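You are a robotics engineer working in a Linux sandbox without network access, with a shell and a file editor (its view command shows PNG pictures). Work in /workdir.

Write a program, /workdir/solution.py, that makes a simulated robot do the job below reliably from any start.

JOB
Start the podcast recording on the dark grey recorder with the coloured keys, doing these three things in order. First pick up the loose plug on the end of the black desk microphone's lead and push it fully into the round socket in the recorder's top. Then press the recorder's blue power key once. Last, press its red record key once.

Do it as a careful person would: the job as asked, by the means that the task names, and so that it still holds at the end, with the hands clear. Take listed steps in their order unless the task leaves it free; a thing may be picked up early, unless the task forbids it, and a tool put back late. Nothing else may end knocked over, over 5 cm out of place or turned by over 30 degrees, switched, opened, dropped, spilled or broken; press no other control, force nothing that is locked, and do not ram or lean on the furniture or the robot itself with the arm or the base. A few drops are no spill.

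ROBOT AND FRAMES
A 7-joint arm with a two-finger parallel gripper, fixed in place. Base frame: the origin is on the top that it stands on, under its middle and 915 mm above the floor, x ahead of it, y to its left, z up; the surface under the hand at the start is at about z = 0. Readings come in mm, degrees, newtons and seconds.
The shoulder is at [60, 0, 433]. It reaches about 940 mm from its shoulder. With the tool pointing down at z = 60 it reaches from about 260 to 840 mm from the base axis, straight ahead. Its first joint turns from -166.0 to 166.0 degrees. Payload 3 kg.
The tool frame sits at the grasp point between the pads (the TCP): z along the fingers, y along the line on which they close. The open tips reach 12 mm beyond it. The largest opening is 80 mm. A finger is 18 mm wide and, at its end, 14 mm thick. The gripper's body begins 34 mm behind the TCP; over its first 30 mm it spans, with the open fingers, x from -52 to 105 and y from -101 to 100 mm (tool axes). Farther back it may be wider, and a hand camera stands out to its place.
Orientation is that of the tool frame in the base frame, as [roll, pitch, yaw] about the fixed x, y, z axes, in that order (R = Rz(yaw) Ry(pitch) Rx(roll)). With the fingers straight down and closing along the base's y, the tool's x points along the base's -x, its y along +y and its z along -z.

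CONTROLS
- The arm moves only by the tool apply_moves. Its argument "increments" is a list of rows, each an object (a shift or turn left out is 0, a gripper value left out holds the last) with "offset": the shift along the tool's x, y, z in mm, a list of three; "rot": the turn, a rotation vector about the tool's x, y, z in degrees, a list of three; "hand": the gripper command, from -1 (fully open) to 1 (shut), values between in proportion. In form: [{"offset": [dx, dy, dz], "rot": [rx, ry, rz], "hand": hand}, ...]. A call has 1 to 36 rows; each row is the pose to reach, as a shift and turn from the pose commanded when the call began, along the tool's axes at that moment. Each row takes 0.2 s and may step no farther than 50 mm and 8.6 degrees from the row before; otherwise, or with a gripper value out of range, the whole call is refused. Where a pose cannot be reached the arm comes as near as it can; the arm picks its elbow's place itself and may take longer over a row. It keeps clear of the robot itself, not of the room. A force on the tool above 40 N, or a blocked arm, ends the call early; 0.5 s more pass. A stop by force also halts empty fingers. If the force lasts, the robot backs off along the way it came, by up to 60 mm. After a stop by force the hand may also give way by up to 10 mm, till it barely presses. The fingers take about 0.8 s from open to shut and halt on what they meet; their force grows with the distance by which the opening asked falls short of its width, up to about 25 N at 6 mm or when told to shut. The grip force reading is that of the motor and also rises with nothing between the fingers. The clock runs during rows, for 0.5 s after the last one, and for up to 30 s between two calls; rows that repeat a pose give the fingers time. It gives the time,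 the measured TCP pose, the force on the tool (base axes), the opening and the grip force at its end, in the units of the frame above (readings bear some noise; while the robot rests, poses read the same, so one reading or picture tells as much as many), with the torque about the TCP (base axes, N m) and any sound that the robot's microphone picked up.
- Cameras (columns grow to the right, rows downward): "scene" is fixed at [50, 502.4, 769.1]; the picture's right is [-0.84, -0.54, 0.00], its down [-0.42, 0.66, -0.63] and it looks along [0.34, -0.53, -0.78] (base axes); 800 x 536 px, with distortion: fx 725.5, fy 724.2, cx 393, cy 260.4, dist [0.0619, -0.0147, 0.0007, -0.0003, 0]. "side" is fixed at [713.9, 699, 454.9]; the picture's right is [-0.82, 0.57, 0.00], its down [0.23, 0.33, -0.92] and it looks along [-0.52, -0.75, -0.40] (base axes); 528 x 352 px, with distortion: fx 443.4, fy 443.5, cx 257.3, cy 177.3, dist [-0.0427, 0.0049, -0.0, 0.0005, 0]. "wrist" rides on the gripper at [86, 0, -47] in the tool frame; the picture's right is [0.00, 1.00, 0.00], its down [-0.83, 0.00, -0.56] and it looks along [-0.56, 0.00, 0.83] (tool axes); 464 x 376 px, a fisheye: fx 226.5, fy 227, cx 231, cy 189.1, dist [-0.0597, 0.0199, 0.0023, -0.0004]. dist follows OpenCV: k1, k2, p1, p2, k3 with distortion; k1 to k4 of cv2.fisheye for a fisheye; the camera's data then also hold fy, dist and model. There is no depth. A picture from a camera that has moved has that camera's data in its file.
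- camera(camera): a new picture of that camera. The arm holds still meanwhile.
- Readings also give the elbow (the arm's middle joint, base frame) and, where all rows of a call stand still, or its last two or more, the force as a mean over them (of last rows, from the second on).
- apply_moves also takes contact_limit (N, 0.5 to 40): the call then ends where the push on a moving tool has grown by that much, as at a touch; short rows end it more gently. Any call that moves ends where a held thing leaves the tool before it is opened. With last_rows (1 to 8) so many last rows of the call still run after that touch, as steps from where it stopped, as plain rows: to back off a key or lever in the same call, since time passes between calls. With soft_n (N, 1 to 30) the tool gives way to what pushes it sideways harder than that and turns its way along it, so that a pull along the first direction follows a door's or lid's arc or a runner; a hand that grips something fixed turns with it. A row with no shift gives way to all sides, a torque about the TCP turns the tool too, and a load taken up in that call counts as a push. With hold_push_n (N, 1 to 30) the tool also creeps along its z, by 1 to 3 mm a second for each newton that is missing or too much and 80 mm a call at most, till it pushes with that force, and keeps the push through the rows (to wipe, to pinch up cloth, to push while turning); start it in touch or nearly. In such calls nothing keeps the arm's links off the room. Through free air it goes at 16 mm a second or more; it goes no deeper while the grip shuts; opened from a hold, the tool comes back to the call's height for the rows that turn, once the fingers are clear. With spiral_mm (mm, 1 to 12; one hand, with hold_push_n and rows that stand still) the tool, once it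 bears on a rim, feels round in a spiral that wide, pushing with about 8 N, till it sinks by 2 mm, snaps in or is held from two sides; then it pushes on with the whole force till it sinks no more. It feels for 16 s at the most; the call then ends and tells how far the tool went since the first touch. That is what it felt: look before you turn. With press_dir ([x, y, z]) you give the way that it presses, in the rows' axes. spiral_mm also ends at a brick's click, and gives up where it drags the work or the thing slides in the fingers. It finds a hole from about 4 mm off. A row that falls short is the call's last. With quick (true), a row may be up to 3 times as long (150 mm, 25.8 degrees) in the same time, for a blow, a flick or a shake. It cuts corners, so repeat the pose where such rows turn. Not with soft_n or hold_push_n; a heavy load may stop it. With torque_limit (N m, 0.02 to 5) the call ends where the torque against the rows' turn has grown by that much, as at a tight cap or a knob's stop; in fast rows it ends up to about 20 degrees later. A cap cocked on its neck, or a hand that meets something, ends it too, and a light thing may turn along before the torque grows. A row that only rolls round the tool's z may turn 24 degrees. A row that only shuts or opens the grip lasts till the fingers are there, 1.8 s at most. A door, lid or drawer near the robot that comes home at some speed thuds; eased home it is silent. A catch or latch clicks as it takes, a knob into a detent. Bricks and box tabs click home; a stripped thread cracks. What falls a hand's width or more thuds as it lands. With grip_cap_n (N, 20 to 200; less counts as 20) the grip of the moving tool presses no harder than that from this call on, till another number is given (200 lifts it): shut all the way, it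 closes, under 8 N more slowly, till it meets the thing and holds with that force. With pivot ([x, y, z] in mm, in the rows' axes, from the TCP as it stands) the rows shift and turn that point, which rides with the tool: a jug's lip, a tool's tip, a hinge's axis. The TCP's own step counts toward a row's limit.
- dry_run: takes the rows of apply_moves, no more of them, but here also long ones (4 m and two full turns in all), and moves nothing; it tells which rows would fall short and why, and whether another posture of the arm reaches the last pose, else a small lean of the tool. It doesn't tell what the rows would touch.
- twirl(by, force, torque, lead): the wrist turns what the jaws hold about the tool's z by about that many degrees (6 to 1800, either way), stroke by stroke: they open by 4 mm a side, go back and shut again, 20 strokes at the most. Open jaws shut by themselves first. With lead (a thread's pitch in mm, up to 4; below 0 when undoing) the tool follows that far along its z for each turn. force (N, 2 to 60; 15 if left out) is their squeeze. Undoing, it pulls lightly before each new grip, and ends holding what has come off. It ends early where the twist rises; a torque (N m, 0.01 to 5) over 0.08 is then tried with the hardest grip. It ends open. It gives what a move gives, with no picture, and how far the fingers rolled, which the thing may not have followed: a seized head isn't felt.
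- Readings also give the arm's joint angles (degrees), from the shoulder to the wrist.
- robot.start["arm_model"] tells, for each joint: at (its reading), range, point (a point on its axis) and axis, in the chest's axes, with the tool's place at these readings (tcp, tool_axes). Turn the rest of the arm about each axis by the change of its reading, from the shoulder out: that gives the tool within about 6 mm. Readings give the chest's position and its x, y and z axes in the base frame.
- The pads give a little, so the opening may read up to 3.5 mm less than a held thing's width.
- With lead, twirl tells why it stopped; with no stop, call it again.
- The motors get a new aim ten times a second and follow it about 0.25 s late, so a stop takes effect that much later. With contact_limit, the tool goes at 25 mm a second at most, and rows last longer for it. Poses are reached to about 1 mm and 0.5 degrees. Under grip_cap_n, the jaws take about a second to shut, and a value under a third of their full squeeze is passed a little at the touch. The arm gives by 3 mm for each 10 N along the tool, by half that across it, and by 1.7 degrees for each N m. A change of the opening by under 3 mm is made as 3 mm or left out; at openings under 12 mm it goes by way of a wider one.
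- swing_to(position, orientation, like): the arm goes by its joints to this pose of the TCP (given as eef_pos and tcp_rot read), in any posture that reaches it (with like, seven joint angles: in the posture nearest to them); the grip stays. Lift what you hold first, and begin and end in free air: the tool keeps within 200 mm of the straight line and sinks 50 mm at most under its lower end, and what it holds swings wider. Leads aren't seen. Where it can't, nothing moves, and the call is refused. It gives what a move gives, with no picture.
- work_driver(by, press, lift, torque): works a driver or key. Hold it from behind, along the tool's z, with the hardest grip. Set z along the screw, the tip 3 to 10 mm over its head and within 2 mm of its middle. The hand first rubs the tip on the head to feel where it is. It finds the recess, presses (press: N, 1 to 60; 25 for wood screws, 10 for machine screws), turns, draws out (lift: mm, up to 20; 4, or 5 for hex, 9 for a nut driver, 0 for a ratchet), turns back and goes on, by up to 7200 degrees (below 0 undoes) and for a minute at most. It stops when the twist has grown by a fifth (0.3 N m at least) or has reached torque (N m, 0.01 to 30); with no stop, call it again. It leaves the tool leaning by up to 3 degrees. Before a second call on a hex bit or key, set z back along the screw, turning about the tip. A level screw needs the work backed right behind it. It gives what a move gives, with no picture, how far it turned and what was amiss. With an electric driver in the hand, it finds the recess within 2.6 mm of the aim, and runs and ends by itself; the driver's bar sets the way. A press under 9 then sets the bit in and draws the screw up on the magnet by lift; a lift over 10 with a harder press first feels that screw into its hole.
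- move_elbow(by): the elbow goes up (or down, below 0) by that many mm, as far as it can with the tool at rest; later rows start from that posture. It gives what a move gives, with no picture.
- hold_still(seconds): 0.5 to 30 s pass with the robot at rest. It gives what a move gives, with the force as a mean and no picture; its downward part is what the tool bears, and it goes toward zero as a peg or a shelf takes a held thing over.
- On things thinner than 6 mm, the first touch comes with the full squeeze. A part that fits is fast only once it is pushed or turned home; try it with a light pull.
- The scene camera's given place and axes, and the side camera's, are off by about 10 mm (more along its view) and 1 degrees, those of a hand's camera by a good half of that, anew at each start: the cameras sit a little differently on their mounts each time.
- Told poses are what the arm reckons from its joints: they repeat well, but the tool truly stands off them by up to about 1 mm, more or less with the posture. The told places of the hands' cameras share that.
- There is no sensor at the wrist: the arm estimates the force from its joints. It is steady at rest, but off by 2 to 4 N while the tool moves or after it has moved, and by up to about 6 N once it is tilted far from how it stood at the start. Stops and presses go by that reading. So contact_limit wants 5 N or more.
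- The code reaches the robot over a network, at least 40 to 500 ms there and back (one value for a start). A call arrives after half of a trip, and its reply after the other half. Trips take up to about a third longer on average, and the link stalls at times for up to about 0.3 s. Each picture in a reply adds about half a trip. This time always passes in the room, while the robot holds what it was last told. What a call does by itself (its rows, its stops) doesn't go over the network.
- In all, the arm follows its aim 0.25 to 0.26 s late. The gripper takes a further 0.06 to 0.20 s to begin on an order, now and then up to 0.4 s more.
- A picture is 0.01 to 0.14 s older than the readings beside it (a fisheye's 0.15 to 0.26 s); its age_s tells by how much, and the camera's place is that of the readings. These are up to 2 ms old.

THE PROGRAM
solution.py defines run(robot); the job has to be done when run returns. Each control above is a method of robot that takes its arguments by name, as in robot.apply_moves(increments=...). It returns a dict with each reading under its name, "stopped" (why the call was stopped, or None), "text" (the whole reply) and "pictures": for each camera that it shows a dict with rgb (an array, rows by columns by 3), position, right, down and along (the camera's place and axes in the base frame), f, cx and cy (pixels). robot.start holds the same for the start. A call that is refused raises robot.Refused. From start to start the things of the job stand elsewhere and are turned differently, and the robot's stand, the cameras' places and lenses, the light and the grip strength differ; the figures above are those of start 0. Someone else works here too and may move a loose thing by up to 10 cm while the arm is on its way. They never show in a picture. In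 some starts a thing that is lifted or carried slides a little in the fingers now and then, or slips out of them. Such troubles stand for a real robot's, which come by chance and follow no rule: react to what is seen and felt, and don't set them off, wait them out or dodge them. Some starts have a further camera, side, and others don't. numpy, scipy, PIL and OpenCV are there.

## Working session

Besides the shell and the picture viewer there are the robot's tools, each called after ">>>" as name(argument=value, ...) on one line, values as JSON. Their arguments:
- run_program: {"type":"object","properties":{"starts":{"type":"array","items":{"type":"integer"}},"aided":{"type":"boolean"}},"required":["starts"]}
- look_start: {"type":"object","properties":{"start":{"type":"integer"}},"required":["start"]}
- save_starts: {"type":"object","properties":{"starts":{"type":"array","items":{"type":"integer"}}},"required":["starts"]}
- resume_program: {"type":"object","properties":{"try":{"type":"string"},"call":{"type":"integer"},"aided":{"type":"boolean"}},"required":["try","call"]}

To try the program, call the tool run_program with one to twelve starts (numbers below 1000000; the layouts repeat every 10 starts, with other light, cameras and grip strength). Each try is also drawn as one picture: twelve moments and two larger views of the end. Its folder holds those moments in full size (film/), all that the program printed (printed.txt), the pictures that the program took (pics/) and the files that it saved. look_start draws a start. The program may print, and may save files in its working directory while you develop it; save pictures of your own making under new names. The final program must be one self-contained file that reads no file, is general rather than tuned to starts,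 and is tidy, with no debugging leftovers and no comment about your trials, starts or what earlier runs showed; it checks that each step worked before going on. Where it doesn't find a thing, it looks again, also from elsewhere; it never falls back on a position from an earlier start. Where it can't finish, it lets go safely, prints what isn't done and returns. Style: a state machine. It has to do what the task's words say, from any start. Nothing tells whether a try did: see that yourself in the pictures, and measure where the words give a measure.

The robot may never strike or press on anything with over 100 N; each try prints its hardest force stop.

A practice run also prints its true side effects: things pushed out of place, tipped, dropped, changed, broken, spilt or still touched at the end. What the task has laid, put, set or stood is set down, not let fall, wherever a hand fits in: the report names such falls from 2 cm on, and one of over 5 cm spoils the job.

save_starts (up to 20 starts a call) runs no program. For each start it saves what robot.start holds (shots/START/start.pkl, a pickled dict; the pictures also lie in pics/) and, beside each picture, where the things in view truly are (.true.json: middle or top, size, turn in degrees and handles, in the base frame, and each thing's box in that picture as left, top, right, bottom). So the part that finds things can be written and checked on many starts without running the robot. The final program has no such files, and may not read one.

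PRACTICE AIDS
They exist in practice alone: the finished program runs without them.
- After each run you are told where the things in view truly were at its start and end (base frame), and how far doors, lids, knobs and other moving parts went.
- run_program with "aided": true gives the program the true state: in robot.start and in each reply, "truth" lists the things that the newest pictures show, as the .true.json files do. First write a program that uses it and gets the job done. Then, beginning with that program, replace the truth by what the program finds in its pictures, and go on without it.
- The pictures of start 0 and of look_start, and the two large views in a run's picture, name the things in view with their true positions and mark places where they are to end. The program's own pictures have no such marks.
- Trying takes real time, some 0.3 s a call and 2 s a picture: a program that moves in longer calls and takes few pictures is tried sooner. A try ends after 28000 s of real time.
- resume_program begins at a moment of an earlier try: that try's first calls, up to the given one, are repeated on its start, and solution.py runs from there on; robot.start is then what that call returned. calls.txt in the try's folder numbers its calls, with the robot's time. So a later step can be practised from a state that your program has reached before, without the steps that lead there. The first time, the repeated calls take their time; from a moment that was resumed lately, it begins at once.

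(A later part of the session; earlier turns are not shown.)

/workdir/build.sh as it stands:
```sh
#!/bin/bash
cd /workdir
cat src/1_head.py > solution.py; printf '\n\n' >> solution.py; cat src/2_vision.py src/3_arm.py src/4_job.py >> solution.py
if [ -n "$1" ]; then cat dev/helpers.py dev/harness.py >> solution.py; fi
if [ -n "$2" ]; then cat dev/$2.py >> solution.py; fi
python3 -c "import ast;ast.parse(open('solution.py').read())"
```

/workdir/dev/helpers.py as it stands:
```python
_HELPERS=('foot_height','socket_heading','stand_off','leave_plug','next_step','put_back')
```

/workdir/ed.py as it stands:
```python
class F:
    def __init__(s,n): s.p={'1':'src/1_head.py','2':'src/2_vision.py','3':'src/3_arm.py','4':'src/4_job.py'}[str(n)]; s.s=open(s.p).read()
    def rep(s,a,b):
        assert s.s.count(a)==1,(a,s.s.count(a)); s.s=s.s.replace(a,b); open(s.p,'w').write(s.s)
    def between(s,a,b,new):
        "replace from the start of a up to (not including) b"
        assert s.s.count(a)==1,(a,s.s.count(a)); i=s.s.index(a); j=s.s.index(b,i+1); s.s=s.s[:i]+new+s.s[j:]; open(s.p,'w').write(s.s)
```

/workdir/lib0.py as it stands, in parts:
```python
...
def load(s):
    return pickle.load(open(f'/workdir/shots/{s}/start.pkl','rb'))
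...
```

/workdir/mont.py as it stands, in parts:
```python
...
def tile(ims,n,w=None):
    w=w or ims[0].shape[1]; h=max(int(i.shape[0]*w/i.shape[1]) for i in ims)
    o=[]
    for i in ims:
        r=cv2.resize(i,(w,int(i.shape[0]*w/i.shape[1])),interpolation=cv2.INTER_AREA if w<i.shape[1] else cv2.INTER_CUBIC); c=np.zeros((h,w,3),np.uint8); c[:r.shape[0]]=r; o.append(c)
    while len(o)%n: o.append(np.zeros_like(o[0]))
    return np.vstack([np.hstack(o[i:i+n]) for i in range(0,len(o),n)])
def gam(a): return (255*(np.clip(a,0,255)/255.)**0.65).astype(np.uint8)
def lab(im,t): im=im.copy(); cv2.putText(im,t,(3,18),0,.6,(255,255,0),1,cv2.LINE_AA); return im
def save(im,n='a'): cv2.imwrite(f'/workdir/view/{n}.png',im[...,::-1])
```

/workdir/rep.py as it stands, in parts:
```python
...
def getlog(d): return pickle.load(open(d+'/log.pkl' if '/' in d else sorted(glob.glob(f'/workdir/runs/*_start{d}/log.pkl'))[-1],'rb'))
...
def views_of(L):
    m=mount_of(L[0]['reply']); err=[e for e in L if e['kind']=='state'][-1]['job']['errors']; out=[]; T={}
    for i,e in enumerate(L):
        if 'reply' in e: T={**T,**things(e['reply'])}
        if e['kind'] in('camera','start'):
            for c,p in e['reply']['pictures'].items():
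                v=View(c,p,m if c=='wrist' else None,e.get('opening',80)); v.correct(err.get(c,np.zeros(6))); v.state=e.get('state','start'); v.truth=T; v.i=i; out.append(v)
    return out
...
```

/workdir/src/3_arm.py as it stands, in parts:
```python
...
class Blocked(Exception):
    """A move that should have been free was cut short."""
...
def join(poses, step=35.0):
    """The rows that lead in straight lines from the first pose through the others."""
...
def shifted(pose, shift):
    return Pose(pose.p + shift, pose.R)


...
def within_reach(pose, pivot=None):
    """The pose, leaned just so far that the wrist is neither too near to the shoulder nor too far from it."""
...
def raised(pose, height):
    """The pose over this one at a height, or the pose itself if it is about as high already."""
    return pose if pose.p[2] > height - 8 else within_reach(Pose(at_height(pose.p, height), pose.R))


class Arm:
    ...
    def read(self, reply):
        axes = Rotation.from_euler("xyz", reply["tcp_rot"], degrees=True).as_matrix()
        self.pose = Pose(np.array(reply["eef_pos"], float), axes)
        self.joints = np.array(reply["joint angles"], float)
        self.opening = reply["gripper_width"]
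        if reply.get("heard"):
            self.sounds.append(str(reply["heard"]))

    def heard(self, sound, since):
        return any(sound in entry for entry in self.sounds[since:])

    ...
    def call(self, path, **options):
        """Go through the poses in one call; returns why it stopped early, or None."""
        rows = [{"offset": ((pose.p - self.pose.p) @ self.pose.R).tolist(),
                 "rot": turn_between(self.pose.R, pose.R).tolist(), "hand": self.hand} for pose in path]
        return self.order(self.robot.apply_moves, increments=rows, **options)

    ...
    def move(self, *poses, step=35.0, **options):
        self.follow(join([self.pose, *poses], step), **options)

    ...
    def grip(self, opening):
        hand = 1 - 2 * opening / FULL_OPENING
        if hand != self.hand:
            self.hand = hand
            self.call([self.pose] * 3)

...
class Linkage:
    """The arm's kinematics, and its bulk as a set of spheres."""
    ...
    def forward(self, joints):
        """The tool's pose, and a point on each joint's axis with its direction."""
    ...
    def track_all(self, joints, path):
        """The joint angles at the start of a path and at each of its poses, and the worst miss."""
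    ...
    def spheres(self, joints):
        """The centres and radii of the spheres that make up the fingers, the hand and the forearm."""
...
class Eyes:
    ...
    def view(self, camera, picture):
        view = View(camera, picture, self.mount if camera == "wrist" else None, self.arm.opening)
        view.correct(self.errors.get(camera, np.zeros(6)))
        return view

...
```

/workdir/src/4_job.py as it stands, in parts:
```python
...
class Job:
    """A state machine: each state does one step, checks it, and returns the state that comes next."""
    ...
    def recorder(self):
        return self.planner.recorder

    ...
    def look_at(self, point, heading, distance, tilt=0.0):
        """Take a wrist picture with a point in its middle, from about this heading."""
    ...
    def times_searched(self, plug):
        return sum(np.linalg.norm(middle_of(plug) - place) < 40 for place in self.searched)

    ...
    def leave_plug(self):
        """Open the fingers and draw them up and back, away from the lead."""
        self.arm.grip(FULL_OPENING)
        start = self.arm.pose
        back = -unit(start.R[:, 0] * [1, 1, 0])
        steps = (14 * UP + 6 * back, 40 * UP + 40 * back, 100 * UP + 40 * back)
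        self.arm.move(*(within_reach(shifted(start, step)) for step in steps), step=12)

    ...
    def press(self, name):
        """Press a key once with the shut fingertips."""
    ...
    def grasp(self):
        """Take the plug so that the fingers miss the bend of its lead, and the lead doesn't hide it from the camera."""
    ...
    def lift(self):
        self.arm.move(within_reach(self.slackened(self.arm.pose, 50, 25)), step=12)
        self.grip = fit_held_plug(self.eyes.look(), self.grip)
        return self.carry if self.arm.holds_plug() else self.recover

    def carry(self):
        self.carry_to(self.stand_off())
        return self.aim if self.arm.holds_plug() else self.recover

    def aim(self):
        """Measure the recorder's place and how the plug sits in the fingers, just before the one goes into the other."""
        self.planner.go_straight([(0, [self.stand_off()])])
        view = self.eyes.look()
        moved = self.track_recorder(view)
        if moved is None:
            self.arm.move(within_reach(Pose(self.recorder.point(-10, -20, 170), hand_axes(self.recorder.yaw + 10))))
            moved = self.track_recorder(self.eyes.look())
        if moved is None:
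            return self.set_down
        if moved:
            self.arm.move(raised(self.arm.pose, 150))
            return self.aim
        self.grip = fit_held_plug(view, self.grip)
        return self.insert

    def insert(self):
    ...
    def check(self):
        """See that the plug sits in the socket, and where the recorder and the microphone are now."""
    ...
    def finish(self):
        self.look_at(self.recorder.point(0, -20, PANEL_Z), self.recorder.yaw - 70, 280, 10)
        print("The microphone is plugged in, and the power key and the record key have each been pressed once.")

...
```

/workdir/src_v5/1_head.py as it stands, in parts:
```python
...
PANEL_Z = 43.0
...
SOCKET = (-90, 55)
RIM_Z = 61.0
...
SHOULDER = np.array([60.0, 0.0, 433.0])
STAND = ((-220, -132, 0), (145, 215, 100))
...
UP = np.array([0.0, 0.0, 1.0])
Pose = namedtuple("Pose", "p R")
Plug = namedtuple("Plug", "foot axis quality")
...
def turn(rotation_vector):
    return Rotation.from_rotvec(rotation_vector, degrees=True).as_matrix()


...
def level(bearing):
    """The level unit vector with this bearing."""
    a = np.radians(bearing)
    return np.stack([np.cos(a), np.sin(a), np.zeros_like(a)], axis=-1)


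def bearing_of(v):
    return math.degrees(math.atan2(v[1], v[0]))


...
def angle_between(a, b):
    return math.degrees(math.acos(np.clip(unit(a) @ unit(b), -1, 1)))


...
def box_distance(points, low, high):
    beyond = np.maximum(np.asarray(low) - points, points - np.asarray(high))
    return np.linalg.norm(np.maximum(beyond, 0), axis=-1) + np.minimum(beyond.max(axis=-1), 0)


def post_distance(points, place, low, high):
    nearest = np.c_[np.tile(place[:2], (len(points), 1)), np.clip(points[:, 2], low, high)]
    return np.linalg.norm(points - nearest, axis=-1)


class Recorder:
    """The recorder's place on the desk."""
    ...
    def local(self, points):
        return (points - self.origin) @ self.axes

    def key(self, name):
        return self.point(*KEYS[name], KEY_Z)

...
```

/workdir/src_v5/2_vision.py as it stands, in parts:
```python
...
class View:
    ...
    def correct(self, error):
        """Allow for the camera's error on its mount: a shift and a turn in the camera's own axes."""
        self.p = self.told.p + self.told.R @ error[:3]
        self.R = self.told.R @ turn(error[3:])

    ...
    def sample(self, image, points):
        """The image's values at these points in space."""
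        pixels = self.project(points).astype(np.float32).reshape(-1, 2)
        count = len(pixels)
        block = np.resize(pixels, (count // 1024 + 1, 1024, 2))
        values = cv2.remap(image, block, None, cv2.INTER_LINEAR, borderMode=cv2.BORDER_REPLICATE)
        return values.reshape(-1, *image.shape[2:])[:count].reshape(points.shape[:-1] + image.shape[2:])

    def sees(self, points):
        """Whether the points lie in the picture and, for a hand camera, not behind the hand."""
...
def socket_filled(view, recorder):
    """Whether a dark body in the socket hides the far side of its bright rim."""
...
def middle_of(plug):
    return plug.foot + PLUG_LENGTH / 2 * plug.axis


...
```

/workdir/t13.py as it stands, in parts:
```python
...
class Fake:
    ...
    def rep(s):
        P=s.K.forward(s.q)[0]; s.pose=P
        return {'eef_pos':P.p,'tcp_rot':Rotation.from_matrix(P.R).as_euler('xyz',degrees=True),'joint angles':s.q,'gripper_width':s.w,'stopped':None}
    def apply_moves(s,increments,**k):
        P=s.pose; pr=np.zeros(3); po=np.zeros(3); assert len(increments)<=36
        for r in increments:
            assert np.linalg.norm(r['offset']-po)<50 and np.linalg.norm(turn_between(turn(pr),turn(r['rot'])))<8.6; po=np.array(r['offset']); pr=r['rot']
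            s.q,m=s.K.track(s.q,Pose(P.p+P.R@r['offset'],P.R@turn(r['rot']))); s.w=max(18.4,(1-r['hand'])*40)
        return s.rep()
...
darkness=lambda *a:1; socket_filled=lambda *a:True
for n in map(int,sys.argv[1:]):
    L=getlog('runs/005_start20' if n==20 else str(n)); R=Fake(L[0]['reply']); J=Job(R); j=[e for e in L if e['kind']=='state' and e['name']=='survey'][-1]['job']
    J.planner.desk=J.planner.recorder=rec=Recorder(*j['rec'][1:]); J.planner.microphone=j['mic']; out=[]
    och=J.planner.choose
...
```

```bash
cd /workdir; cat > solution.py <<'E'
import numpy as np
from scipy.spatial.transform import Rotation
def run(robot):
    R=Rotation.from_euler('xyz',robot.start['tcp_rot'],degrees=True).as_matrix()
    def go(*ds):
        r=robot.apply_moves(increments=[{'offset':(np.array([0,0,-d])@R).tolist()} for d in ds])
        print([t['now'] for t in r['truth'] if t['name'] in('record key',)], r.get('heard'), r['eef_pos'][2], r['force'][2], end=' | ')
    go(4,8,8,8); go(.5,1,1)
    for i in range(14): go(.1,.2,.25,.25)
    print('up')
    for i in range(7): go(-.2,-.4,-.5,-.5)
    print('down')
    for i in range(7): go(.2,.4,.5,.5)
    print('twice')
    go(-6,-6); go(*np.arange(.5,7.1,.5),0,0,0,*np.arange(.5,7.1,.5),0,0)
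E
```

```text
(no output)
```

>>> resume_program(try="016_start100", call=63, aided=true)

```text
start 100: the program ran to its end; ended at 174 s after 32 calls; force stops 0; side effects: none; picture: runs/020_start100/film.png
truly, at the start (base frame, mm): microphone plug middle [283.0, 266.0, 25.0], turned 177.0 degrees; podcast recorder middle [467.0, 141.0, 30.0], turned -135.0 degrees; recorder power key middle [387.0, 87.0, 44.0], slid to -0.0 (shut 0.0, open 2.0); record key middle [414.0, 173.0, 44.0], slid to -0.0 (shut 0.0, open 2.0); foam windscreen middle [279.0, -4.0, 212.0], turned -135.0 degrees; bench disinfectant jar lid middle [467.0, -255.0, 256.0], turned -135.0 degrees; desk microphone middle [279.0, -4.0, 108.0], turned -135.0 degrees; green spray bottle trigger middle [107.0, -215.0, 190.0], turned to -0.0 degrees (shut 0.0, open 20.0); lid middle [566.0, -170.0, 210.0], turned -135.0 degrees; neck brush middle [194.0, -230.0, 65.0], turned -135.0 degrees; styling gel jar pump middle [363.0, -356.0, 162.0], slid to -0.0 (shut 0.0, open 14.0); bench disinfectant jar middle [467.0, -255.0, 118.0], turned -135.0 degrees; glass middle [329.0, -202.0, 46.0], turned -135.0 degrees; water bottle middle [566.0, -170.0, 107.0], turned -135.0 degrees; cutting comb middle [187.0, -117.0, 2.0], turned -45.0 degrees; play key middle [357.0, 117.0, 44.0], slid to -0.0 (shut 0.0, open 2.0)
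truly, at the end (base frame, mm): microphone plug middle [569.0, 166.0, 70.0], turned -143.0 degrees; podcast recorder middle [467.0, 141.0, 30.0], turned -135.0 degrees; recorder power key middle [387.0, 87.0, 44.0], slid to -0.0 (shut 0.0, open 2.0); record key middle [414.0, 173.0, 44.0], slid to -0.0 (shut 0.0, open 2.0); stop key middle [385.0, 145.0, 44.0], slid to -0.0 (shut 0.0, open 2.0); erase key middle [443.0, 144.0, 44.0], slid to -0.0 (shut 0.0, open 2.0); radio fader middle [455.0, 217.0, 51.0], slid to 0.0 (shut 0.0, open 70.0); play key middle [357.0, 117.0, 44.0], slid to -0.0 (shut 0.0, open 2.0); desk fader middle [487.0, 249.0, 51.0], slid to 0.0 (shut 0.0, open 70.0); desk microphone cord middle [444.0, 70.0, 57.0]; desk microphone middle [279.0, -4.0, 108.0], turned -135.0 degrees; tool cabinet top drawer middle [273.0, 144.0, -150.0], slid to 0.0 (shut 0.0, open 430.0); foam windscreen middle [279.0, -4.0, 212.0], turned -135.0 degrees; podcast recorder cord middle [643.0, -31.0, 20.0]; cutting comb middle [187.0, -117.0, 2.0], turned -45.0 degrees; water bottle middle [566.0, -170.0, 107.0], turned -135.0 degrees
truly, parts that move: recorder power key slides from 0 (shut) to 2 (open) mm: -0 at the start, -0 to -0 on the way, -0 at the end; record key slides from 0 (shut) to 2 (open) mm: -0 at the start, -0 to 1.5 on the way, -0 at the end; green spray bottle trigger turns from 0 (shut) to 20 (open) degrees: -0 at the start, -0 to -0 on the way, -0 at the end; styling gel jar pump slides from 0 (shut) to 14 (open) mm: -0 at the start, -0 to -0 on the way, -0 at the end; play key slides from 0 (shut) to 2 (open) mm: -0 at the start, -0 to -0 on the way, -0 at the end; stop key slides from 0 (shut) to 2 (open) mm: -0 at the start, -0 to -0 on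 the way, -0 at the end; erase key slides from 0 (shut) to 2 (open) mm: -0 at the start, -0 to -0 on the way, -0 at the end; radio fader slides from 0 (shut) to 70 (open) mm: 0 at the start, 0 to 0 on the way, 0 at the end
[-0.0] None 61.1 1.4 | [-0.0] None 60.1 0.3 | [-0.0] None 60.1 0.4 | [-0.0] None 59.2 1.8 | [-0.0] None 59.2 2.0 | [-0.0] None 59.2 1.9 | [-0.0] None 59.2 2.0 | [0.7] click 58.4 1.7 | [0.7] None 58.4 1.9 | [0.7] None 58.4 1.8 | [0.7] None 58.4 1.6 | [1.3] None 58.1 1.8 | [1.3] None 58.1 1.7 | [1.3] None 58.1 2.0 | [1.3] None 58.1 1.9 | [1.5] None 57.9 2.8 | up
[1.5] None 57.9 2.7 | [1.2] None 58.2 1.3 | [0.9] None 58.6 1.3 | [0.6] None 58.7 1.2 | [-0.0] None 59.8 0.3 | [-0.0] None 59.8 0.2 | [-0.0] None 60.6 0.4 | down
[-0.0] None 59.6 -1.3 | [-0.0] None 59.6 -1.2 | [0.4] click 58.7 0.7 | [0.4] None 58.7 0.5 | [1.1] None 58.2 2.3 | [1.1] None 58.2 2.4 | [1.5] None 57.8 2.7 | twice
[-0.0] None 62.9 0.8 | [-0.0] click, click 62.6 1.3 |
```

```bash
cd /workdir; cat > t44.py <<'E'
exec(open("rep.py").read().split("if __name__")[0])
import glob,os
from collections import Counter
C=Counter()
for d in sorted(glob.glob('runs/0*')):
    if not os.path.exists(d+'/log.pkl') or int(d[5:8])<int(sys.argv[1]): continue
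    L=pickle.load(open(d+'/log.pkl','rb'))
    for i,e in enumerate(L):
        if 'reply' not in e or e['kind']=='start': continue
        r=e['reply']; h=str(r.get('heard')); st=e.get('state') or ''
        stroke='last_rows' in e['args']
        if stroke:
            t=[l for l in r['text'].split('\n') if 'touch in row' in l]
            C[st,h,t[0][:17] if t else 'no touch']+=1
        elif 'click' in h: print(d,i,st,h)
for k in sorted(C): print(k,C[k])
E
python3 t44.py 9
```

```text
('press_power', 'click', 'a touch in row 20') 1
('press_power', 'click', 'a touch in row 21') 1
('press_power', 'click', 'a touch in row 23') 1
('press_power', 'click', 'a touch in row 27') 1
('press_power', 'click', 'a touch in row 28') 13
('press_power', 'click', 'a touch in row 29') 22
('press_power', 'click', 'a touch in row 30') 3
('press_power', 'click', 'no touch') 12
('press_record', 'click', 'a touch in row 28') 10
('press_record', 'click', 'a touch in row 29') 18
('press_record', 'click', 'a touch in row 30') 5
('press_record', 'click', 'no touch') 21
```

```bash
cd /workdir; cat > t45.py <<'E'
exec(open("rep.py").read().split("if __name__")[0])
import glob,os,re
ims=[]
for d in sorted(glob.glob('runs/0*')):
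    if not os.path.exists(d+'/log.pkl') or int(d[5:8])<9: continue
    L=pickle.load(open(d+'/log.pkl','rb'))
    for i,e in enumerate(L):
        if 'args' in e and 'last_rows' in e['args']:
            m=re.search(r'touch in row (\d+)',e['reply']['text'])
            if m and int(m[1])<26:
                print(d,i,m[1],L[i-1]['reply']['eef_pos'],e['reply']['eef_pos'])
                vs=[v for v in views_of(L) if v.camera=='wrist' and i-8<v.i<i+6]
                ims+=[lab(gam(v.lens['rgb']).copy(),f'{d[5:]} {v.i}') for v in vs[-3:]]
save(tile(ims,3,464))
E
python3 t45.py
```

```text
runs/009_start34 76 20 [417.7, 52.6, 69.7] [418.1, 52.1, 82.3]
runs/010_start46 116 23 [346.5, -18.2, 69.3] [346.9, -18.9, 81.0]
runs/016_start107 70 21 [348.2, -18.4, 69.6] [346.9, -18.9, 82.4]
```

View /workdir/view/a.png

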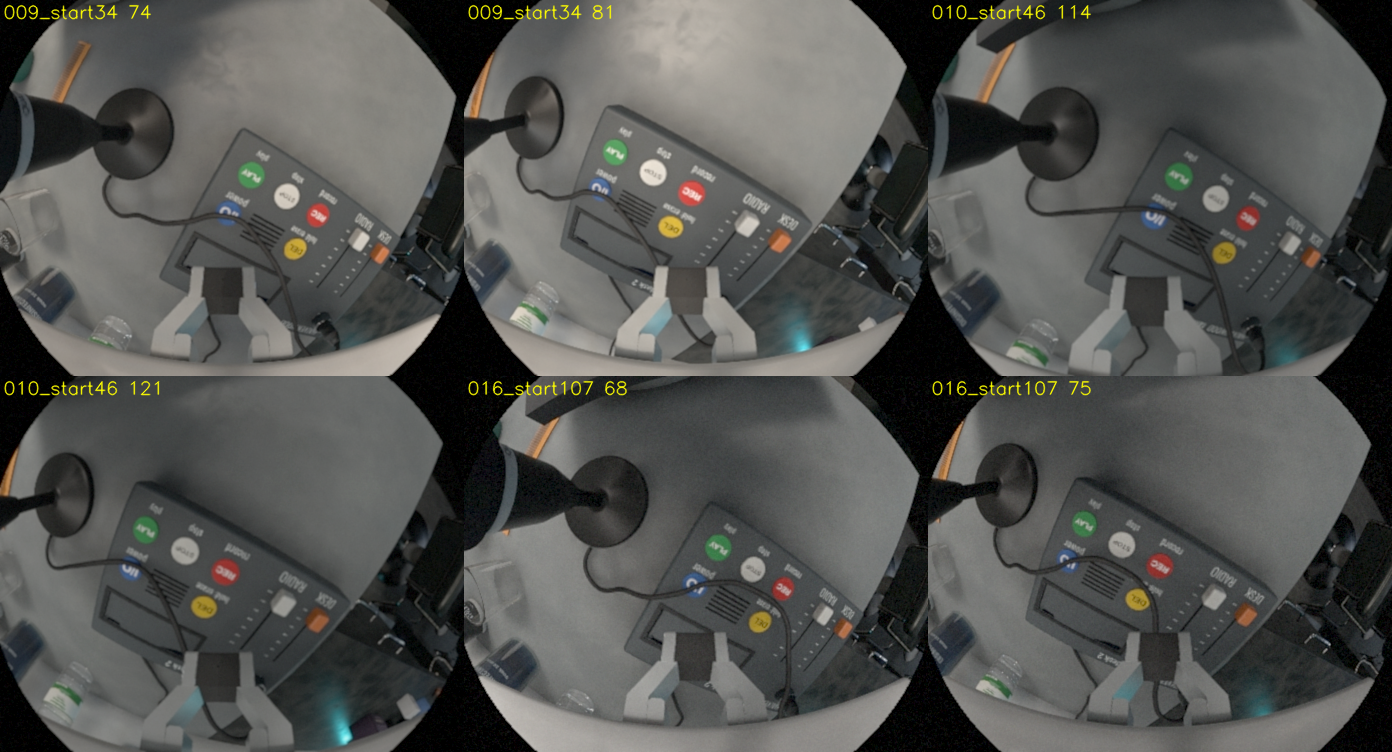

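```bash
cd /workdir; cat > t46.py <<'E'
# top view of the panel from the look before the power press
exec(open("rep.py").read().split("if __name__")[0])
ims=[]
for s in sys.argv[1:]:
    L=getlog(s); j=[e for e in L if e['kind']=='state'][-1]['job']; rec=Recorder(*j['rec'][1:])
    v=[v for v in views_of(L) if v.camera=='wrist' and v.state=='check'][-1]; v.correct(j['errors']['wrist'])
    x,y=np.meshgrid(np.arange(-140,260,1.25),np.arange(150,-120,-1.25)); P=rec.origin+np.stack([x,y,0*x+46],-1)@rec.axes.T
    ims.append(lab(gam(v.sample(v.rgb,P).astype(np.uint8)).copy(),s+' lih%.0f'%j['lead_in_hand']))
save(tile(ims,5,320))
E
python3 t46.py 100 101 102 103 104 105 106 107 108 109 110 113 115 117 118
```

```text
(no output)
```

View /workdir/view/a.png

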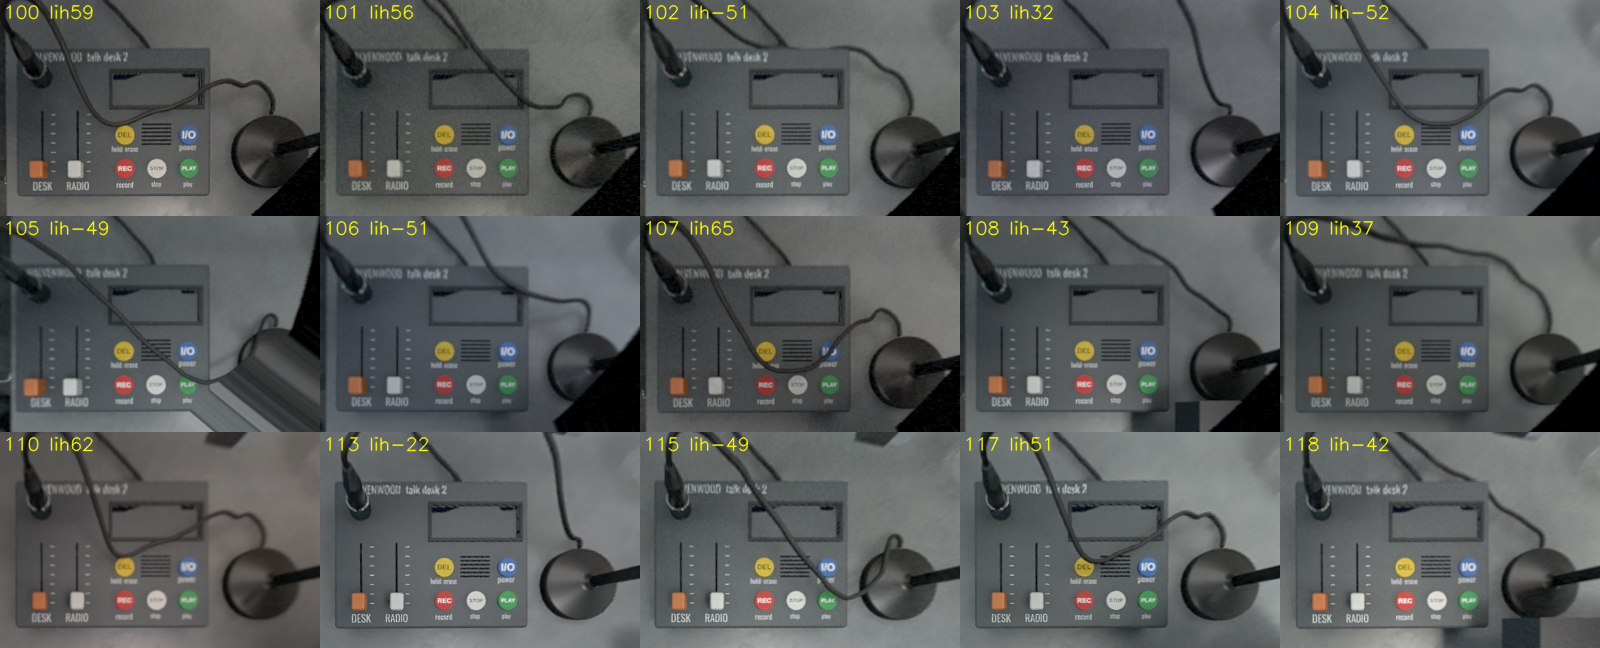

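```bash
cd /workdir; python3 - <<'E'
from ed import F
f=F(4)
f.rep('shifted(touch, 9 * UP), step=20, tolerance=1)','shifted(touch, 12 * UP), step=20, tolerance=1)')
f.rep('heights = (*np.arange(8.5, -5.1, -0.5), -5, 5, 15)','heights = (*np.linspace(11.4, -7.8, 33), -7.8, 5, 15)')
E
./build.sh dev; sed -i 's/J.planner.recorder=rec=Recorder/J.planner.desk=J.planner.recorder=rec=Recorder/' t36.py
cat > t47.py <<'E'
# offline: synthetic layouts
src=open('t13.py').read().split('for n in map')[0]; exec(src)
import io
L=getlog('100'); st=L[0]['reply']; j0=[e['job'] for e in L if e['kind']=='state' and e['name']=='grasp'][0]; del L
rel=j0['lead']-np.array(j0['plug'][0]); b0=bearing_of(rel[15])
for seed in range(int(sys.argv[1]),int(sys.argv[2])):
    g=np.random.default_rng(seed)
    while True:
        bx,by,yaw=g.choice([280,330,380,430,480,530,580,630]),g.choice([-180,-230,-280,-330]),g.choice([90,135,135,180])
        A=turn([0,0,-yaw]); o=-A@[bx,by,0]; rec=Recorder(o[0],o[1],-yaw); mic=rec.point(235,-30,0)
        c=rec.point(g.uniform(-135,140),g.uniform(-360,-150),0) if g.random()>.12 else rec.point(g.uniform(-100,-20),g.uniform(-20,10),43)
        pts=[rec.point(*SOCKET,0),rec.key('power'),rec.key('record'),c]
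        if all(285<np.linalg.norm(p[:2])<800 for p in pts) and box_distance(mic,*STAND)>50 and box_distance(c,*STAND)>100 and np.linalg.norm(c-mic)<420 and box_distance(rec.point(125,-95,0),*STAND)>5: break
    R=Fake(st); J=Job(R); J.planner.desk=J.planner.recorder=rec; out=[]
    och=J.planner.choose
    def ch(options,way_for):
        poses,way=och(options,way_for); d=[o[0] for o in options if o[1] is poses][0]-min(o[0] for o in options); r=way_for(poses)[0]
        if d>8 or r>8: out.append('%s%.0f/%.0f'%(tag,d,r))
        return poses,way
    J.planner.choose=ch
    try:
      with contextlib.redirect_stdout(io.StringIO()):
        tag='front'; J.arm.move(within_reach(Pose(rec.point(0,-110,max(J.arm.pose.p[2],275)),J.arm.pose.R)))
        tag='surv'
        for k,(point, heading, distance, tilt) in enumerate((*J.OVERVIEWS,*J.CLOSE_VIEWS)):
            if k==2: J.planner.microphone=mic
            J.look_at(rec.point(*point),rec.yaw+heading,distance,tilt)
        m=c+25*UP; tw=bearing_of(mic-c); tag='insp'
        for h,d,t in ((bearing_of(SHOULDER - m), 220, 30), (tw - 50, 190, 0), (tw + 40, 190, 0)): J.look_at(m,h,d,t)
        J.plug=Plug(c,UP,1); J.lead=c+rel@turn([0,0,tw+g.uniform(-70,90)-b0]).T; tag='grasp'; nx=J.grasp()
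        if nx.__name__!='lift': raise Blocked(nx.__name__)
        fit_held_plug=lambda v,g:g; tag='lift'; J.lift(); tag='carry'; J.carry(); tag='ins'; J.track_recorder=lambda v:False; J.microphone_moved=lambda v:0; J.aim()
        nx=J.insert()
        if nx.__name__=='set_down': raise Blocked('set_down')
        tag='leave'; J.leave_plug(); tag='check'; J.check()
        for k in ('power','record'): J.visits[getattr(J,'press_'+k)]=1; tag=k; J.press(k)
        tag='fin'; J.finish()
    except Blocked as e: out.append(tag.upper()+' '+repr(e))
    if out: print(seed,(int(bx),int(by),int(yaw)),rec.local(c).round()[:2],' '.join(out),flush=True)
E
(timeout 560 python3 t47.py 0 40 > o1.txt & timeout 560 python3 t47.py 40 80 > o2.txt; wait); cat o1.txt o2.txt
```

```text
(no output)
```

```bash
cd /workdir; sed -i 's/    if out: print(seed/    if out or len(sys.argv)>3: print(seed/' t47.py; time python3 t47.py 0 8 all
```

```text
0 (580, -280, 135) [-99.   4.] 
1 (430, -280, 180) [ 126. -295.] 
2 (580, -230, 90) [-110. -234.] 
3 (580, -180, 90) [  25. -340.] 
4 (530, -330, 180) [-113. -232.] 
5 (330, -330, 90) [ -15. -155.] 
6 (430, -280, 135) [ -32. -153.] 
7 (630, -280, 135) [ -73. -297.] 
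real	0m4.953s
user	0m5.057s
sys	0m0.087s
```

```bash
cd /workdir; (timeout 560 python3 t47.py 80 500 > o1.txt & timeout 560 python3 t47.py 500 920 > o2.txt; wait); cat o1.txt o2.txt
```

```text
450 (280, -330, 135) [ -35. -232.] carry10/0
564 (280, -280, 180) [ -33. -302.] carry10/0
574 (330, -280, 180) [  -4. -265.] carry10/0
628 (280, -330, 180) [ -40. -236.] carry10/0
781 (280, -280, 135) [ -30. -201.] carry10/0
```

```bash
cd /workdir; cat > t48.py <<'E'
exec(open("rep.py").read().split("if __name__")[0])
import glob,os
rows=[]
for d in sorted(glob.glob('runs/0*')):
    if not os.path.exists(d+'/log.pkl') or int(d[5:8])<9: continue
    L=pickle.load(open(d+'/log.pkl','rb')); st=L[0]['reply']; lk=Linkage(st)
    k=[i for i,e in enumerate(L) if e['kind']=='state' and e['name']=='survey'][0]; j=L[k]['job']; rec=Recorder(*j['rec'][1:]); mic=rec.point(235,-30,0)
    qs=[np.array(e['reply']['joint angles']) for e in L[:k] if 'reply' in e and 'joint angles' in e['reply']][:4]
    out=[]
    for n,(a,b) in enumerate(zip(qs,qs[1:])):
        path=lk.track_all(a,join([lk.forward(a)[0],lk.forward(b)[0]],10))[0] if n==0 else np.linspace(a,b,20)
        g=[]
        for q in path:
            c,r=lk.spheres(q); g.append((post_distance(c,mic,0,212)-29-r).min())
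        out.append(round(min(g)))
    rows.append((min(out),d[5:],rec.local(np.array(st['eef_pos'])).round(),out))
    del L
rows.sort(key=lambda r:r[0])
for r in rows[:12]: print(*r)
print(np.percentile([r[2][2] for r in rows],[0,10,50,100]))
E
python3 t48.py
```

```text
42 012_start55 [358.  94. 291.] [42, 117, 112]
42 015_start83 [269.  78. 280.] [42, 100, 100]
46 010_start45 [304.  78. 288.] [46, 125, 124]
55 009_start35 [436.  82. 310.] [55, 134, 126]
64 016_start101 [291. 105. 298.] [64, 121, 114]
66 012_start61 [227.  78. 285.] [66, 103, 101]
71 009_start33 [227.  -2. 325.] [71, 105, 105]
75 010_start42 [171.  88. 279.] [75, 129, 132]
76 013_start75 [280.  57. 324.] [76, 101, 99]
79 013_start71 [236.  81. 304.] [79, 113, 110]
83 016_start100 [275.  66. 327.] [83, 109, 107]
88 011_start53 [125. -85. 308.] [88, 109, 109]
[272. 285. 325. 381.]
```

```bash
cd /workdir; cat > t49.py <<'E'
exec(open("rep.py").read().split("if __name__")[0])
import glob,os
def margin(view, recorder):
    mouth = recorder.point(*SOCKET, RIM_Z)
    spokes = level(bearing_of(mouth - view.p) + np.arange(-12, 13, 6.0))
    far_rim = view.sample(view.shade, mouth + spokes[:, None] * np.arange(7, 15.1, 1)[:, None]).max(axis=1)
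    panel = view.sample(view.shade, recorder.point(*SOCKET, PANEL_Z) + 30 * level(np.arange(0, 360, 20.0)))
    return np.median(far_rim) - np.median(panel), view.sees(mouth)
R={'check':[],'finish':[],'empty':[]}
for d in sorted(glob.glob('runs/0*')):
    if not os.path.exists(d+'/log.pkl') or int(d[5:8])<9: continue
    L=pickle.load(open(d+'/log.pkl','rb')); j=[e for e in L if e['kind']=='state'][-1]['job']; rec=Recorder(*j['rec'][1:])
    vs=[v for v in views_of(L) if v.camera=='wrist']
    for k,v in enumerate(vs):
        v.correct(j['errors']['wrist'])
        if v.state in('check','finish'): m,s=margin(v,rec); R[v.state].append((round(float(m),2),bool(s),d[5:]))
        elif k==4: m,s=margin(v,rec); R['empty'].append((round(float(m),2),bool(s),d[5:]))
    del L
for k,v in R.items(): v.sort(); print(k,len(v),v[:3],v[-7:])
E
python3 t49.py
```

```text
check 66 [(-1.04, True, '017_start117'), (-0.93, True, '010_start44'), (-0.89, True, '017_start117')] [(-0.46, True, '010_start40'), (-0.46, True, '011_start50'), (-0.46, True, '015_start85'), (-0.46, True, '015_start87'), (-0.29, True, '011_start53'), (-0.28, True, '009_start33'), (-0.28, True, '016_start100')]
finish 54 [(-1.08, True, '010_start44'), (-1.07, True, '017_start117'), (-0.94, True, '014_start76')] [(-0.34, True, '017_start113'), (-0.33, True, '016_start100'), (-0.3, True, '013_start71'), (-0.19, True, '010_start42'), (-0.17, False, '015_start83'), (0.67, False, '014_start77'), (1.12, False, '009_start33')]
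empty 60 [(0.12, True, '010_start45'), (0.12, True, '011_start51'), (0.13, True, '014_start78')] [(0.4, True, '012_start66'), (0.41, True, '010_start42'), (0.43, True, '013_start71'), (0.45, True, '010_start48'), (0.48, True, '017_start113'), (0.53, True, '009_start31'), (0.62, True, '011_start56')]
```

```bash
cd /workdir; python3 - <<'E'
from ed import F
f=F(1)
f.rep('''SEAT_Z = 45.0
''','''# The height of the plug's foot when it is pushed home, and when it only rests in the socket.
SEAT_Z = 45.0
LOOSE_Z = 54.0
''')
f=F(4)
f.rep('''        return self.next_step() if name in self.done else self.check

    def next_step(self):
        if self.arm.heard("pop", self.sounds_before):
            return self.check
        if "power" not in self.done:
            return self.press_power
        return self.press_record if "record" not in self.done else self.finish
''','''        return self.check
''')
f.between('''        self.misses = 0 if socket_filled(view''','''    def press_power''','''        self.doubts = 0 if socket_filled(view, self.recorder) else self.doubts + 1
        if self.arm.heard("pop", self.sounds_before) or self.doubts == 2:
            self.done.discard("plug")
            self.candidates = [self.loose_in_socket()]
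            return self.survey
        if self.doubts:
            return self.check
        if "power" not in self.done:
            return self.press_power
        return self.press_record if "record" not in self.done else self.finish

''')
f.rep('''        self.sounds_before, self.misses, self.candidates = len(self.arm.sounds), 0, []
''','''        self.sounds_before, self.doubts = len(self.arm.sounds), 0
''')
f.rep('''        self.misses = 0
        self.sounds_before''','''        self.misses = 0
        self.doubts = 0
        self.sounds_before''')
f.rep('''    # Handling the plug
''','''    def loose_in_socket(self):
        return Plug(self.recorder.point(*SOCKET, LOOSE_Z), UP, 0)

    # Handling the plug
''')
f.between('''        if score < 1.33 or np.linalg''','''        self.plug, self.lead, self.searched =''','''        if score < self.SURE and np.linalg.norm(middle_of(self.loose_in_socket()) - middle) < 60 \\
                and sum(socket_filled(view, self.recorder) for view in views) >= 2:
            plug = self.loose_in_socket()
        elif score < self.SURE or np.linalg.norm(middle_of(plug) - middle) > 45:
            if score > self.LIKELY and self.times_searched(plug) < 2:
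                self.candidates.insert(0, plug)
            return self.inspect_plug
''')
f.rep('''    CARRY_RADIUS = 215.0
''','''    # The scores from which a measured plug is worth another look, and from which it is taken to be there.
    LIKELY, SURE = 1.05, 1.33
    CARRY_RADIUS = 215.0
''')
f.rep('''        self.arm.move(within_reach(Pose(front, self.arm.pose.R)))
''','''        self.arm.move(raised(self.arm.pose, 280), within_reach(Pose(front, self.arm.pose.R)))
''')
f.rep('max(self.arm.pose.p[2], 275))','max(self.arm.pose.p[2], 280))')
f.rep('''            same = np.linalg.norm(pose.p - self.arm.pose.p) < 40 and angle_between(pose.R[:, 1], self.arm.pose.R[:, 1]) < 15
''','''            here = self.arm.pose
            same = np.linalg.norm(pose.p - here.p) < 40 and angle_between(pose.R[:, 1], here.R[:, 1]) < 15
''')
f.rep('''        """Measure the recorder's place and how the plug sits in the fingers, just before the one goes into the other."""''','''        """Measure once more where the recorder is and how the plug sits in the fingers."""''')
f.rep('''        print("Not done: " + ", ".join(text for step, text in self.STEPS.items() if step not in self.done) + ".")
''','''        left = [text for step, text in self.STEPS.items() if step not in self.done]
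        print("Not done: " + ", ".join(left or ["check the result and move clear"]) + ".")
''')
f=F(2)
f.rep('''            return np.array([np.where(robust, reach * np.log1p(z), squares), 1 / (1 + z), robust / -reach / (1 + z) ** 2])
''','''            value = np.where(robust, reach * np.log1p(z), squares)
            return np.array([value, 1 / (1 + z), robust / -reach / (1 + z) ** 2])
''')
E
echo "_HELPERS=('foot_height','socket_heading','stand_off','leave_plug','put_back','loose_in_socket')" > dev/helpers.py
./build.sh; awk 'length>120{print FILENAME": "FNR": "length}' solution.py; python3 -m pyflakes solution.py 2>&1 | head; python3 - <<'E'
import re,ast
s=open('/workdir/solution.py').read()
names=set(re.findall(r'^\s*def (\w+)',s,re.M))|set(re.findall(r'^\s*([A-Z_]{3,}) =',s,re.M))
print([n for n in names if len(re.findall(r'\b'+n+r'\b',s))<2])
E
cat > dev/exp3.py <<'E'

# ---- practice experiment: let go of the plug in the socket's mouth
_push = Job.push_home; _ONCE = []
def push_home(self, spiral):
    if not _ONCE:
        _ONCE.append(1)
        self.arm.call([shifted(self.arm.pose, -d * UP) for d in np.arange(1, 11.1, 1)], contact_limit=6)
        self.arm.grip(40); self.arm.grip(39); self.arm.move(shifted(self.arm.pose, 25 * UP), step=8); self.arm.grip(0)
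        return False
    return _push(self, spiral)
Job.push_home = push_home
E
./build.sh dev exp3
```

```text
python3.13: No module named pyflakes
[]
```

>>> run_program(starts=[120,122,125], aided=true)

```text
start 120: the program ran to its end; ended at 1101 s after 585 calls; force stops 2, the hardest at 42 N; side effects: none; picture: runs/021_start120/film.png
truly, at the start (base frame, mm): microphone plug middle [283.0, 266.0, 25.0], turned 177.0 degrees; podcast recorder middle [467.0, 142.0, 30.0], turned -135.0 degrees; recorder power key middle [387.0, 87.0, 44.0], slid to -0.0 (shut 0.0, open 2.0); record key middle [414.0, 173.0, 44.0], slid to -0.0 (shut 0.0, open 2.0); desk fader middle [486.0, 249.0, 51.0], slid to 0.0 (shut 0.0, open 70.0); radio fader middle [455.0, 217.0, 51.0], slid to 0.0 (shut 0.0, open 70.0); erase key middle [443.0, 144.0, 44.0], slid to -0.0 (shut 0.0, open 2.0); stop key middle [385.0, 145.0, 44.0], slid to -0.0 (shut 0.0, open 2.0); play key middle [357.0, 117.0, 44.0], slid to -0.0 (shut 0.0, open 2.0); foam windscreen middle [279.0, -3.0, 212.0], turned -135.0 degrees; desk microphone cord middle [313.0, 100.0, 23.0]; desk microphone middle [279.0, -3.0, 108.0], turned -135.0 degrees; podcast recorder cord middle [643.0, -31.0, 20.0]; lid middle [566.0, -170.0, 210.0], turned -135.0 degrees; podcast recorder plug middle [734.0, -98.0, 130.0], turned -135.0 degrees; disinfectant refill bottle middle [601.0, -106.0, 576.0], turned -135.0 degrees
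truly, at the end (base frame, mm): microphone plug middle [585.0, 156.0, 70.0], turned -121.0 degrees; podcast recorder middle [486.0, 117.0, 30.0], turned -125.0 degrees; recorder power key middle [417.0, 50.0, 44.0], slid to -0.0 (shut 0.0, open 2.0); record key middle [429.0, 139.0, 44.0], slid to -0.0 (shut 0.0, open 2.0); radio fader middle [461.0, 190.0, 51.0], slid to 0.0 (shut 0.0, open 70.0); desk fader middle [487.0, 226.0, 51.0], slid to 0.0 (shut 0.0, open 70.0); erase key middle [463.0, 115.0, 44.0], slid to -0.0 (shut 0.0, open 2.0); desk microphone cord middle [482.0, 94.0, 54.0]; stop key middle [406.0, 107.0, 44.0], slid to -0.0 (shut 0.0, open 2.0); play key middle [383.0, 74.0, 44.0], slid to -0.0 (shut 0.0, open 2.0); foam windscreen middle [277.0, 12.0, 212.0], turned -105.0 degrees; desk microphone middle [277.0, 12.0, 108.0], turned -105.0 degrees; podcast recorder cord middle [671.0, -32.0, 19.0]; lid middle [566.0, -170.0, 210.0], turned -135.0 degrees; water bottle middle [566.0, -170.0, 107.0], turned -135.0 degrees; podcast recorder plug middle [734.0, -98.0, 130.0], turned -135.0 degrees
truly, parts that move: recorder power key slides from 0 (shut) to 2 (open) mm: -0 at the start, -0 to -0 on the way, -0 at the end; record key slides from 0 (shut) to 2 (open) mm: -0 at the start, -0 to -0 on the way, -0 at the end; desk fader slides from 0 (shut) to 70 (open) mm: 0 at the start, 0 to 0 on the way, 0 at the end; radio fader slides from 0 (shut) to 70 (open) mm: 0 at the start, 0 to 0 on the way, 0 at the end; erase key slides from 0 (shut) to 2 (open) mm: -0 at the start, -0 to -0 on the way, -0 at the end; stop key slides from 0 (shut) to 2 (open) mm: -0 at the start, -0 to -0 on the way, -0 at the end; play key slides from 0 (shut) to 2 (open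) mm: -0 at the start, -0 to -0 on the way, -0 at the end; tool cabinet top drawer slides from 0 (shut) to 430 (open) mm: 0 at the start, 0 to 0 on the way, 0 at the end
Interrupted in grasp: stopped in row 6: the force on the tool passed its limit at 42 N (the readings are from after the stop); the commanded pose is now the measured one
Not done: plug in the microphone, press the power key, press the record key.

start 122: the program ran to its end; ended at 244 s after 138 calls; force stops 0; side effects: none; picture: runs/021_start122/film.png
truly, at the start (base frame, mm): microphone plug middle [252.0, 213.0, 25.0], turned 45.0 degrees; podcast recorder middle [467.0, 142.0, 30.0], turned -135.0 degrees; recorder power key middle [387.0, 87.0, 44.0], slid to -0.0 (shut 0.0, open 2.0); record key middle [414.0, 173.0, 44.0], slid to -0.0 (shut 0.0, open 2.0); foam windscreen middle [279.0, -3.0, 212.0], turned -135.0 degrees; radio fader middle [455.0, 217.0, 51.0], slid to 0.0 (shut 0.0, open 70.0); erase key middle [443.0, 144.0, 44.0], slid to -0.0 (shut 0.0, open 2.0); desk fader middle [486.0, 249.0, 51.0], slid to 0.0 (shut 0.0, open 70.0); stop key middle [385.0, 145.0, 44.0], slid to -0.0 (shut 0.0, open 2.0); disinfectant refill bottle middle [601.0, -106.0, 576.0], turned -135.0 degrees; play key middle [357.0, 117.0, 44.0], slid to -0.0 (shut 0.0, open 2.0); desk microphone cord middle [350.0, 87.0, 45.0]; lid middle [566.0, -170.0, 210.0], turned -135.0 degrees; mirror light switch middle [825.0, -4.0, 285.0], turned to 8.0 degrees (shut -8.0, open 8.0); desk microphone middle [279.0, -3.0, 108.0], turned -135.0 degrees; shop pomade tin middle [481.0, -212.0, 491.0], turned -135.0 degrees
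truly, at the end (base frame, mm): microphone plug middle [570.0, 166.0, 70.0], turned -77.0 degrees; podcast recorder middle [467.0, 142.0, 30.0], turned -135.0 degrees; recorder power key middle [387.0, 87.0, 44.0], slid to -0.0 (shut 0.0, open 2.0); record key middle [414.0, 173.0, 44.0], slid to -0.0 (shut 0.0, open 2.0); radio fader middle [455.0, 217.0, 51.0], slid to 0.0 (shut 0.0, open 70.0); erase key middle [443.0, 144.0, 44.0], slid to -0.0 (shut 0.0, open 2.0); stop key middle [385.0, 145.0, 44.0], slid to -0.0 (shut 0.0, open 2.0); play key middle [357.0, 117.0, 44.0], slid to -0.0 (shut 0.0, open 2.0); desk fader middle [486.0, 249.0, 51.0], slid to 0.0 (shut 0.0, open 70.0); foam windscreen middle [279.0, -3.0, 212.0], turned -135.0 degrees; desk microphone cord middle [465.0, 51.0, 49.0]; desk microphone middle [279.0, -3.0, 108.0], turned -135.0 degrees; lid middle [566.0, -170.0, 210.0], turned -135.0 degrees; podcast recorder cord middle [643.0, -31.0, 20.0]; water bottle middle [566.0, -170.0, 107.0], turned -135.0 degrees; tool cabinet top drawer middle [273.0, 144.0, -150.0], slid to 0.0 (shut 0.0, open 430.0)
truly, parts that move: recorder power key slides from 0 (shut) to 2 (open) mm: -0 at the start, -0 to -0 on the way, -0 at the end; record key slides from 0 (shut) to 2 (open) mm: -0 at the start, -0 to -0 on the way, -0 at the end; radio fader slides from 0 (shut) to 70 (open) mm: 0 at the start, 0 to 0 on the way, 0 at the end; erase key slides from 0 (shut) to 2 (open) mm: -0 at the start, -0 to -0 on the way, -0 at the end; desk fader slides from 0 (shut) to 70 (open) mm: 0 at the start, 0 to 0 on the way, 0 at the end; stop key slides from 0 (shut) to 2 (open) mm: -0 at the start, -0 to -0 on the way, -0 at the end; play key slides from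 0 (shut) to 2 (open) mm: -0 at the start, -0 to -0 on the way, -0 at the end; mirror light switch turns from -8 (shut) to 8 (open) degrees: 8 at the start, 8 to 8 on the way, 8 at the end
The microphone is plugged in, and the power key and the record key have each been pressed once.

start 125: the program ran to its end; ended at 704 s after 344 calls; force stops 0; side effects: none; picture: runs/021_start125/film.png
truly, at the start (base frame, mm): microphone plug middle [297.0, 409.0, 25.0], turned 39.0 degrees; podcast recorder middle [643.0, 247.0, 30.0], turned -135.0 degrees; recorder power key middle [564.0, 193.0, 44.0], slid to -0.0 (shut 0.0, open 2.0); record key middle [590.0, 279.0, 44.0], slid to -0.0 (shut 0.0, open 2.0); foam windscreen middle [456.0, 103.0, 212.0], turned -135.0 degrees; desk microphone cord middle [418.0, 234.0, 34.0]; play key middle [534.0, 223.0, 44.0], slid to -0.0 (shut 0.0, open 2.0); stop key middle [562.0, 251.0, 44.0], slid to -0.0 (shut 0.0, open 2.0); desk microphone middle [456.0, 103.0, 108.0], turned -135.0 degrees; radio fader middle [631.0, 323.0, 51.0], slid to 0.0 (shut 0.0, open 70.0); erase key middle [620.0, 250.0, 44.0], slid to -0.0 (shut 0.0, open 2.0); desk fader middle [663.0, 355.0, 51.0], slid to 0.0 (shut 0.0, open 70.0); cutting comb middle [364.0, -11.0, 2.0], turned -45.0 degrees; tool cabinet top drawer middle [450.0, 250.0, -150.0], slid to 0.0 (shut 0.0, open 430.0)
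truly, at the end (base frame, mm): microphone plug middle [746.0, 273.0, 70.0], turned -69.0 degrees; podcast recorder middle [643.0, 247.0, 30.0], turned -135.0 degrees; recorder power key middle [564.0, 193.0, 44.0], slid to -0.0 (shut 0.0, open 2.0); record key middle [590.0, 279.0, 44.0], slid to -0.0 (shut 0.0, open 2.0); radio fader middle [631.0, 323.0, 51.0], slid to 0.0 (shut 0.0, open 70.0); desk microphone cord middle [581.0, 197.0, 61.0]; erase key middle [620.0, 250.0, 44.0], slid to -0.0 (shut 0.0, open 2.0); stop key middle [562.0, 251.0, 44.0], slid to -0.0 (shut 0.0, open 2.0); play key middle [534.0, 223.0, 44.0], slid to -0.0 (shut 0.0, open 2.0); desk fader middle [663.0, 355.0, 51.0], slid to 0.0 (shut 0.0, open 70.0); foam windscreen middle [456.0, 103.0, 212.0], turned -135.0 degrees; desk microphone middle [456.0, 103.0, 108.0], turned -135.0 degrees; lid middle [742.0, -64.0, 210.0], turned -135.0 degrees; podcast recorder cord middle [820.0, 75.0, 20.0]; water bottle middle [742.0, -64.0, 107.0], turned -135.0 degrees; tool cabinet top drawer middle [450.0, 250.0, -150.0], slid to 0.0 (shut 0.0, open 430.0)
truly, parts that move: recorder power key slides from 0 (shut) to 2 (open) mm: -0 at the start, -0 to -0 on the way, -0 at the end; record key slides from 0 (shut) to 2 (open) mm: -0 at the start, -0 to -0 on the way, -0 at the end; play key slides from 0 (shut) to 2 (open) mm: -0 at the start, -0 to -0 on the way, -0 at the end; stop key slides from 0 (shut) to 2 (open) mm: -0 at the start, -0 to -0 on the way, -0 at the end; radio fader slides from 0 (shut) to 70 (open) mm: 0 at the start, 0 to 0 on the way, 0 at the end; erase key slides from 0 (shut) to 2 (open) mm: -0 at the start, -0 to -0 on the way, -0 at the end; desk fader slides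 from 0 (shut) to 70 (open) mm: 0 at the start, 0 to 0 on the way, 0 at the end; tool cabinet top drawer slides from 0 (shut) to 430 (open) mm: 0 at the start, 0 to 0 on the way, 0 at the end
The microphone is plugged in, and the power key and the record key have each been pressed once.
```

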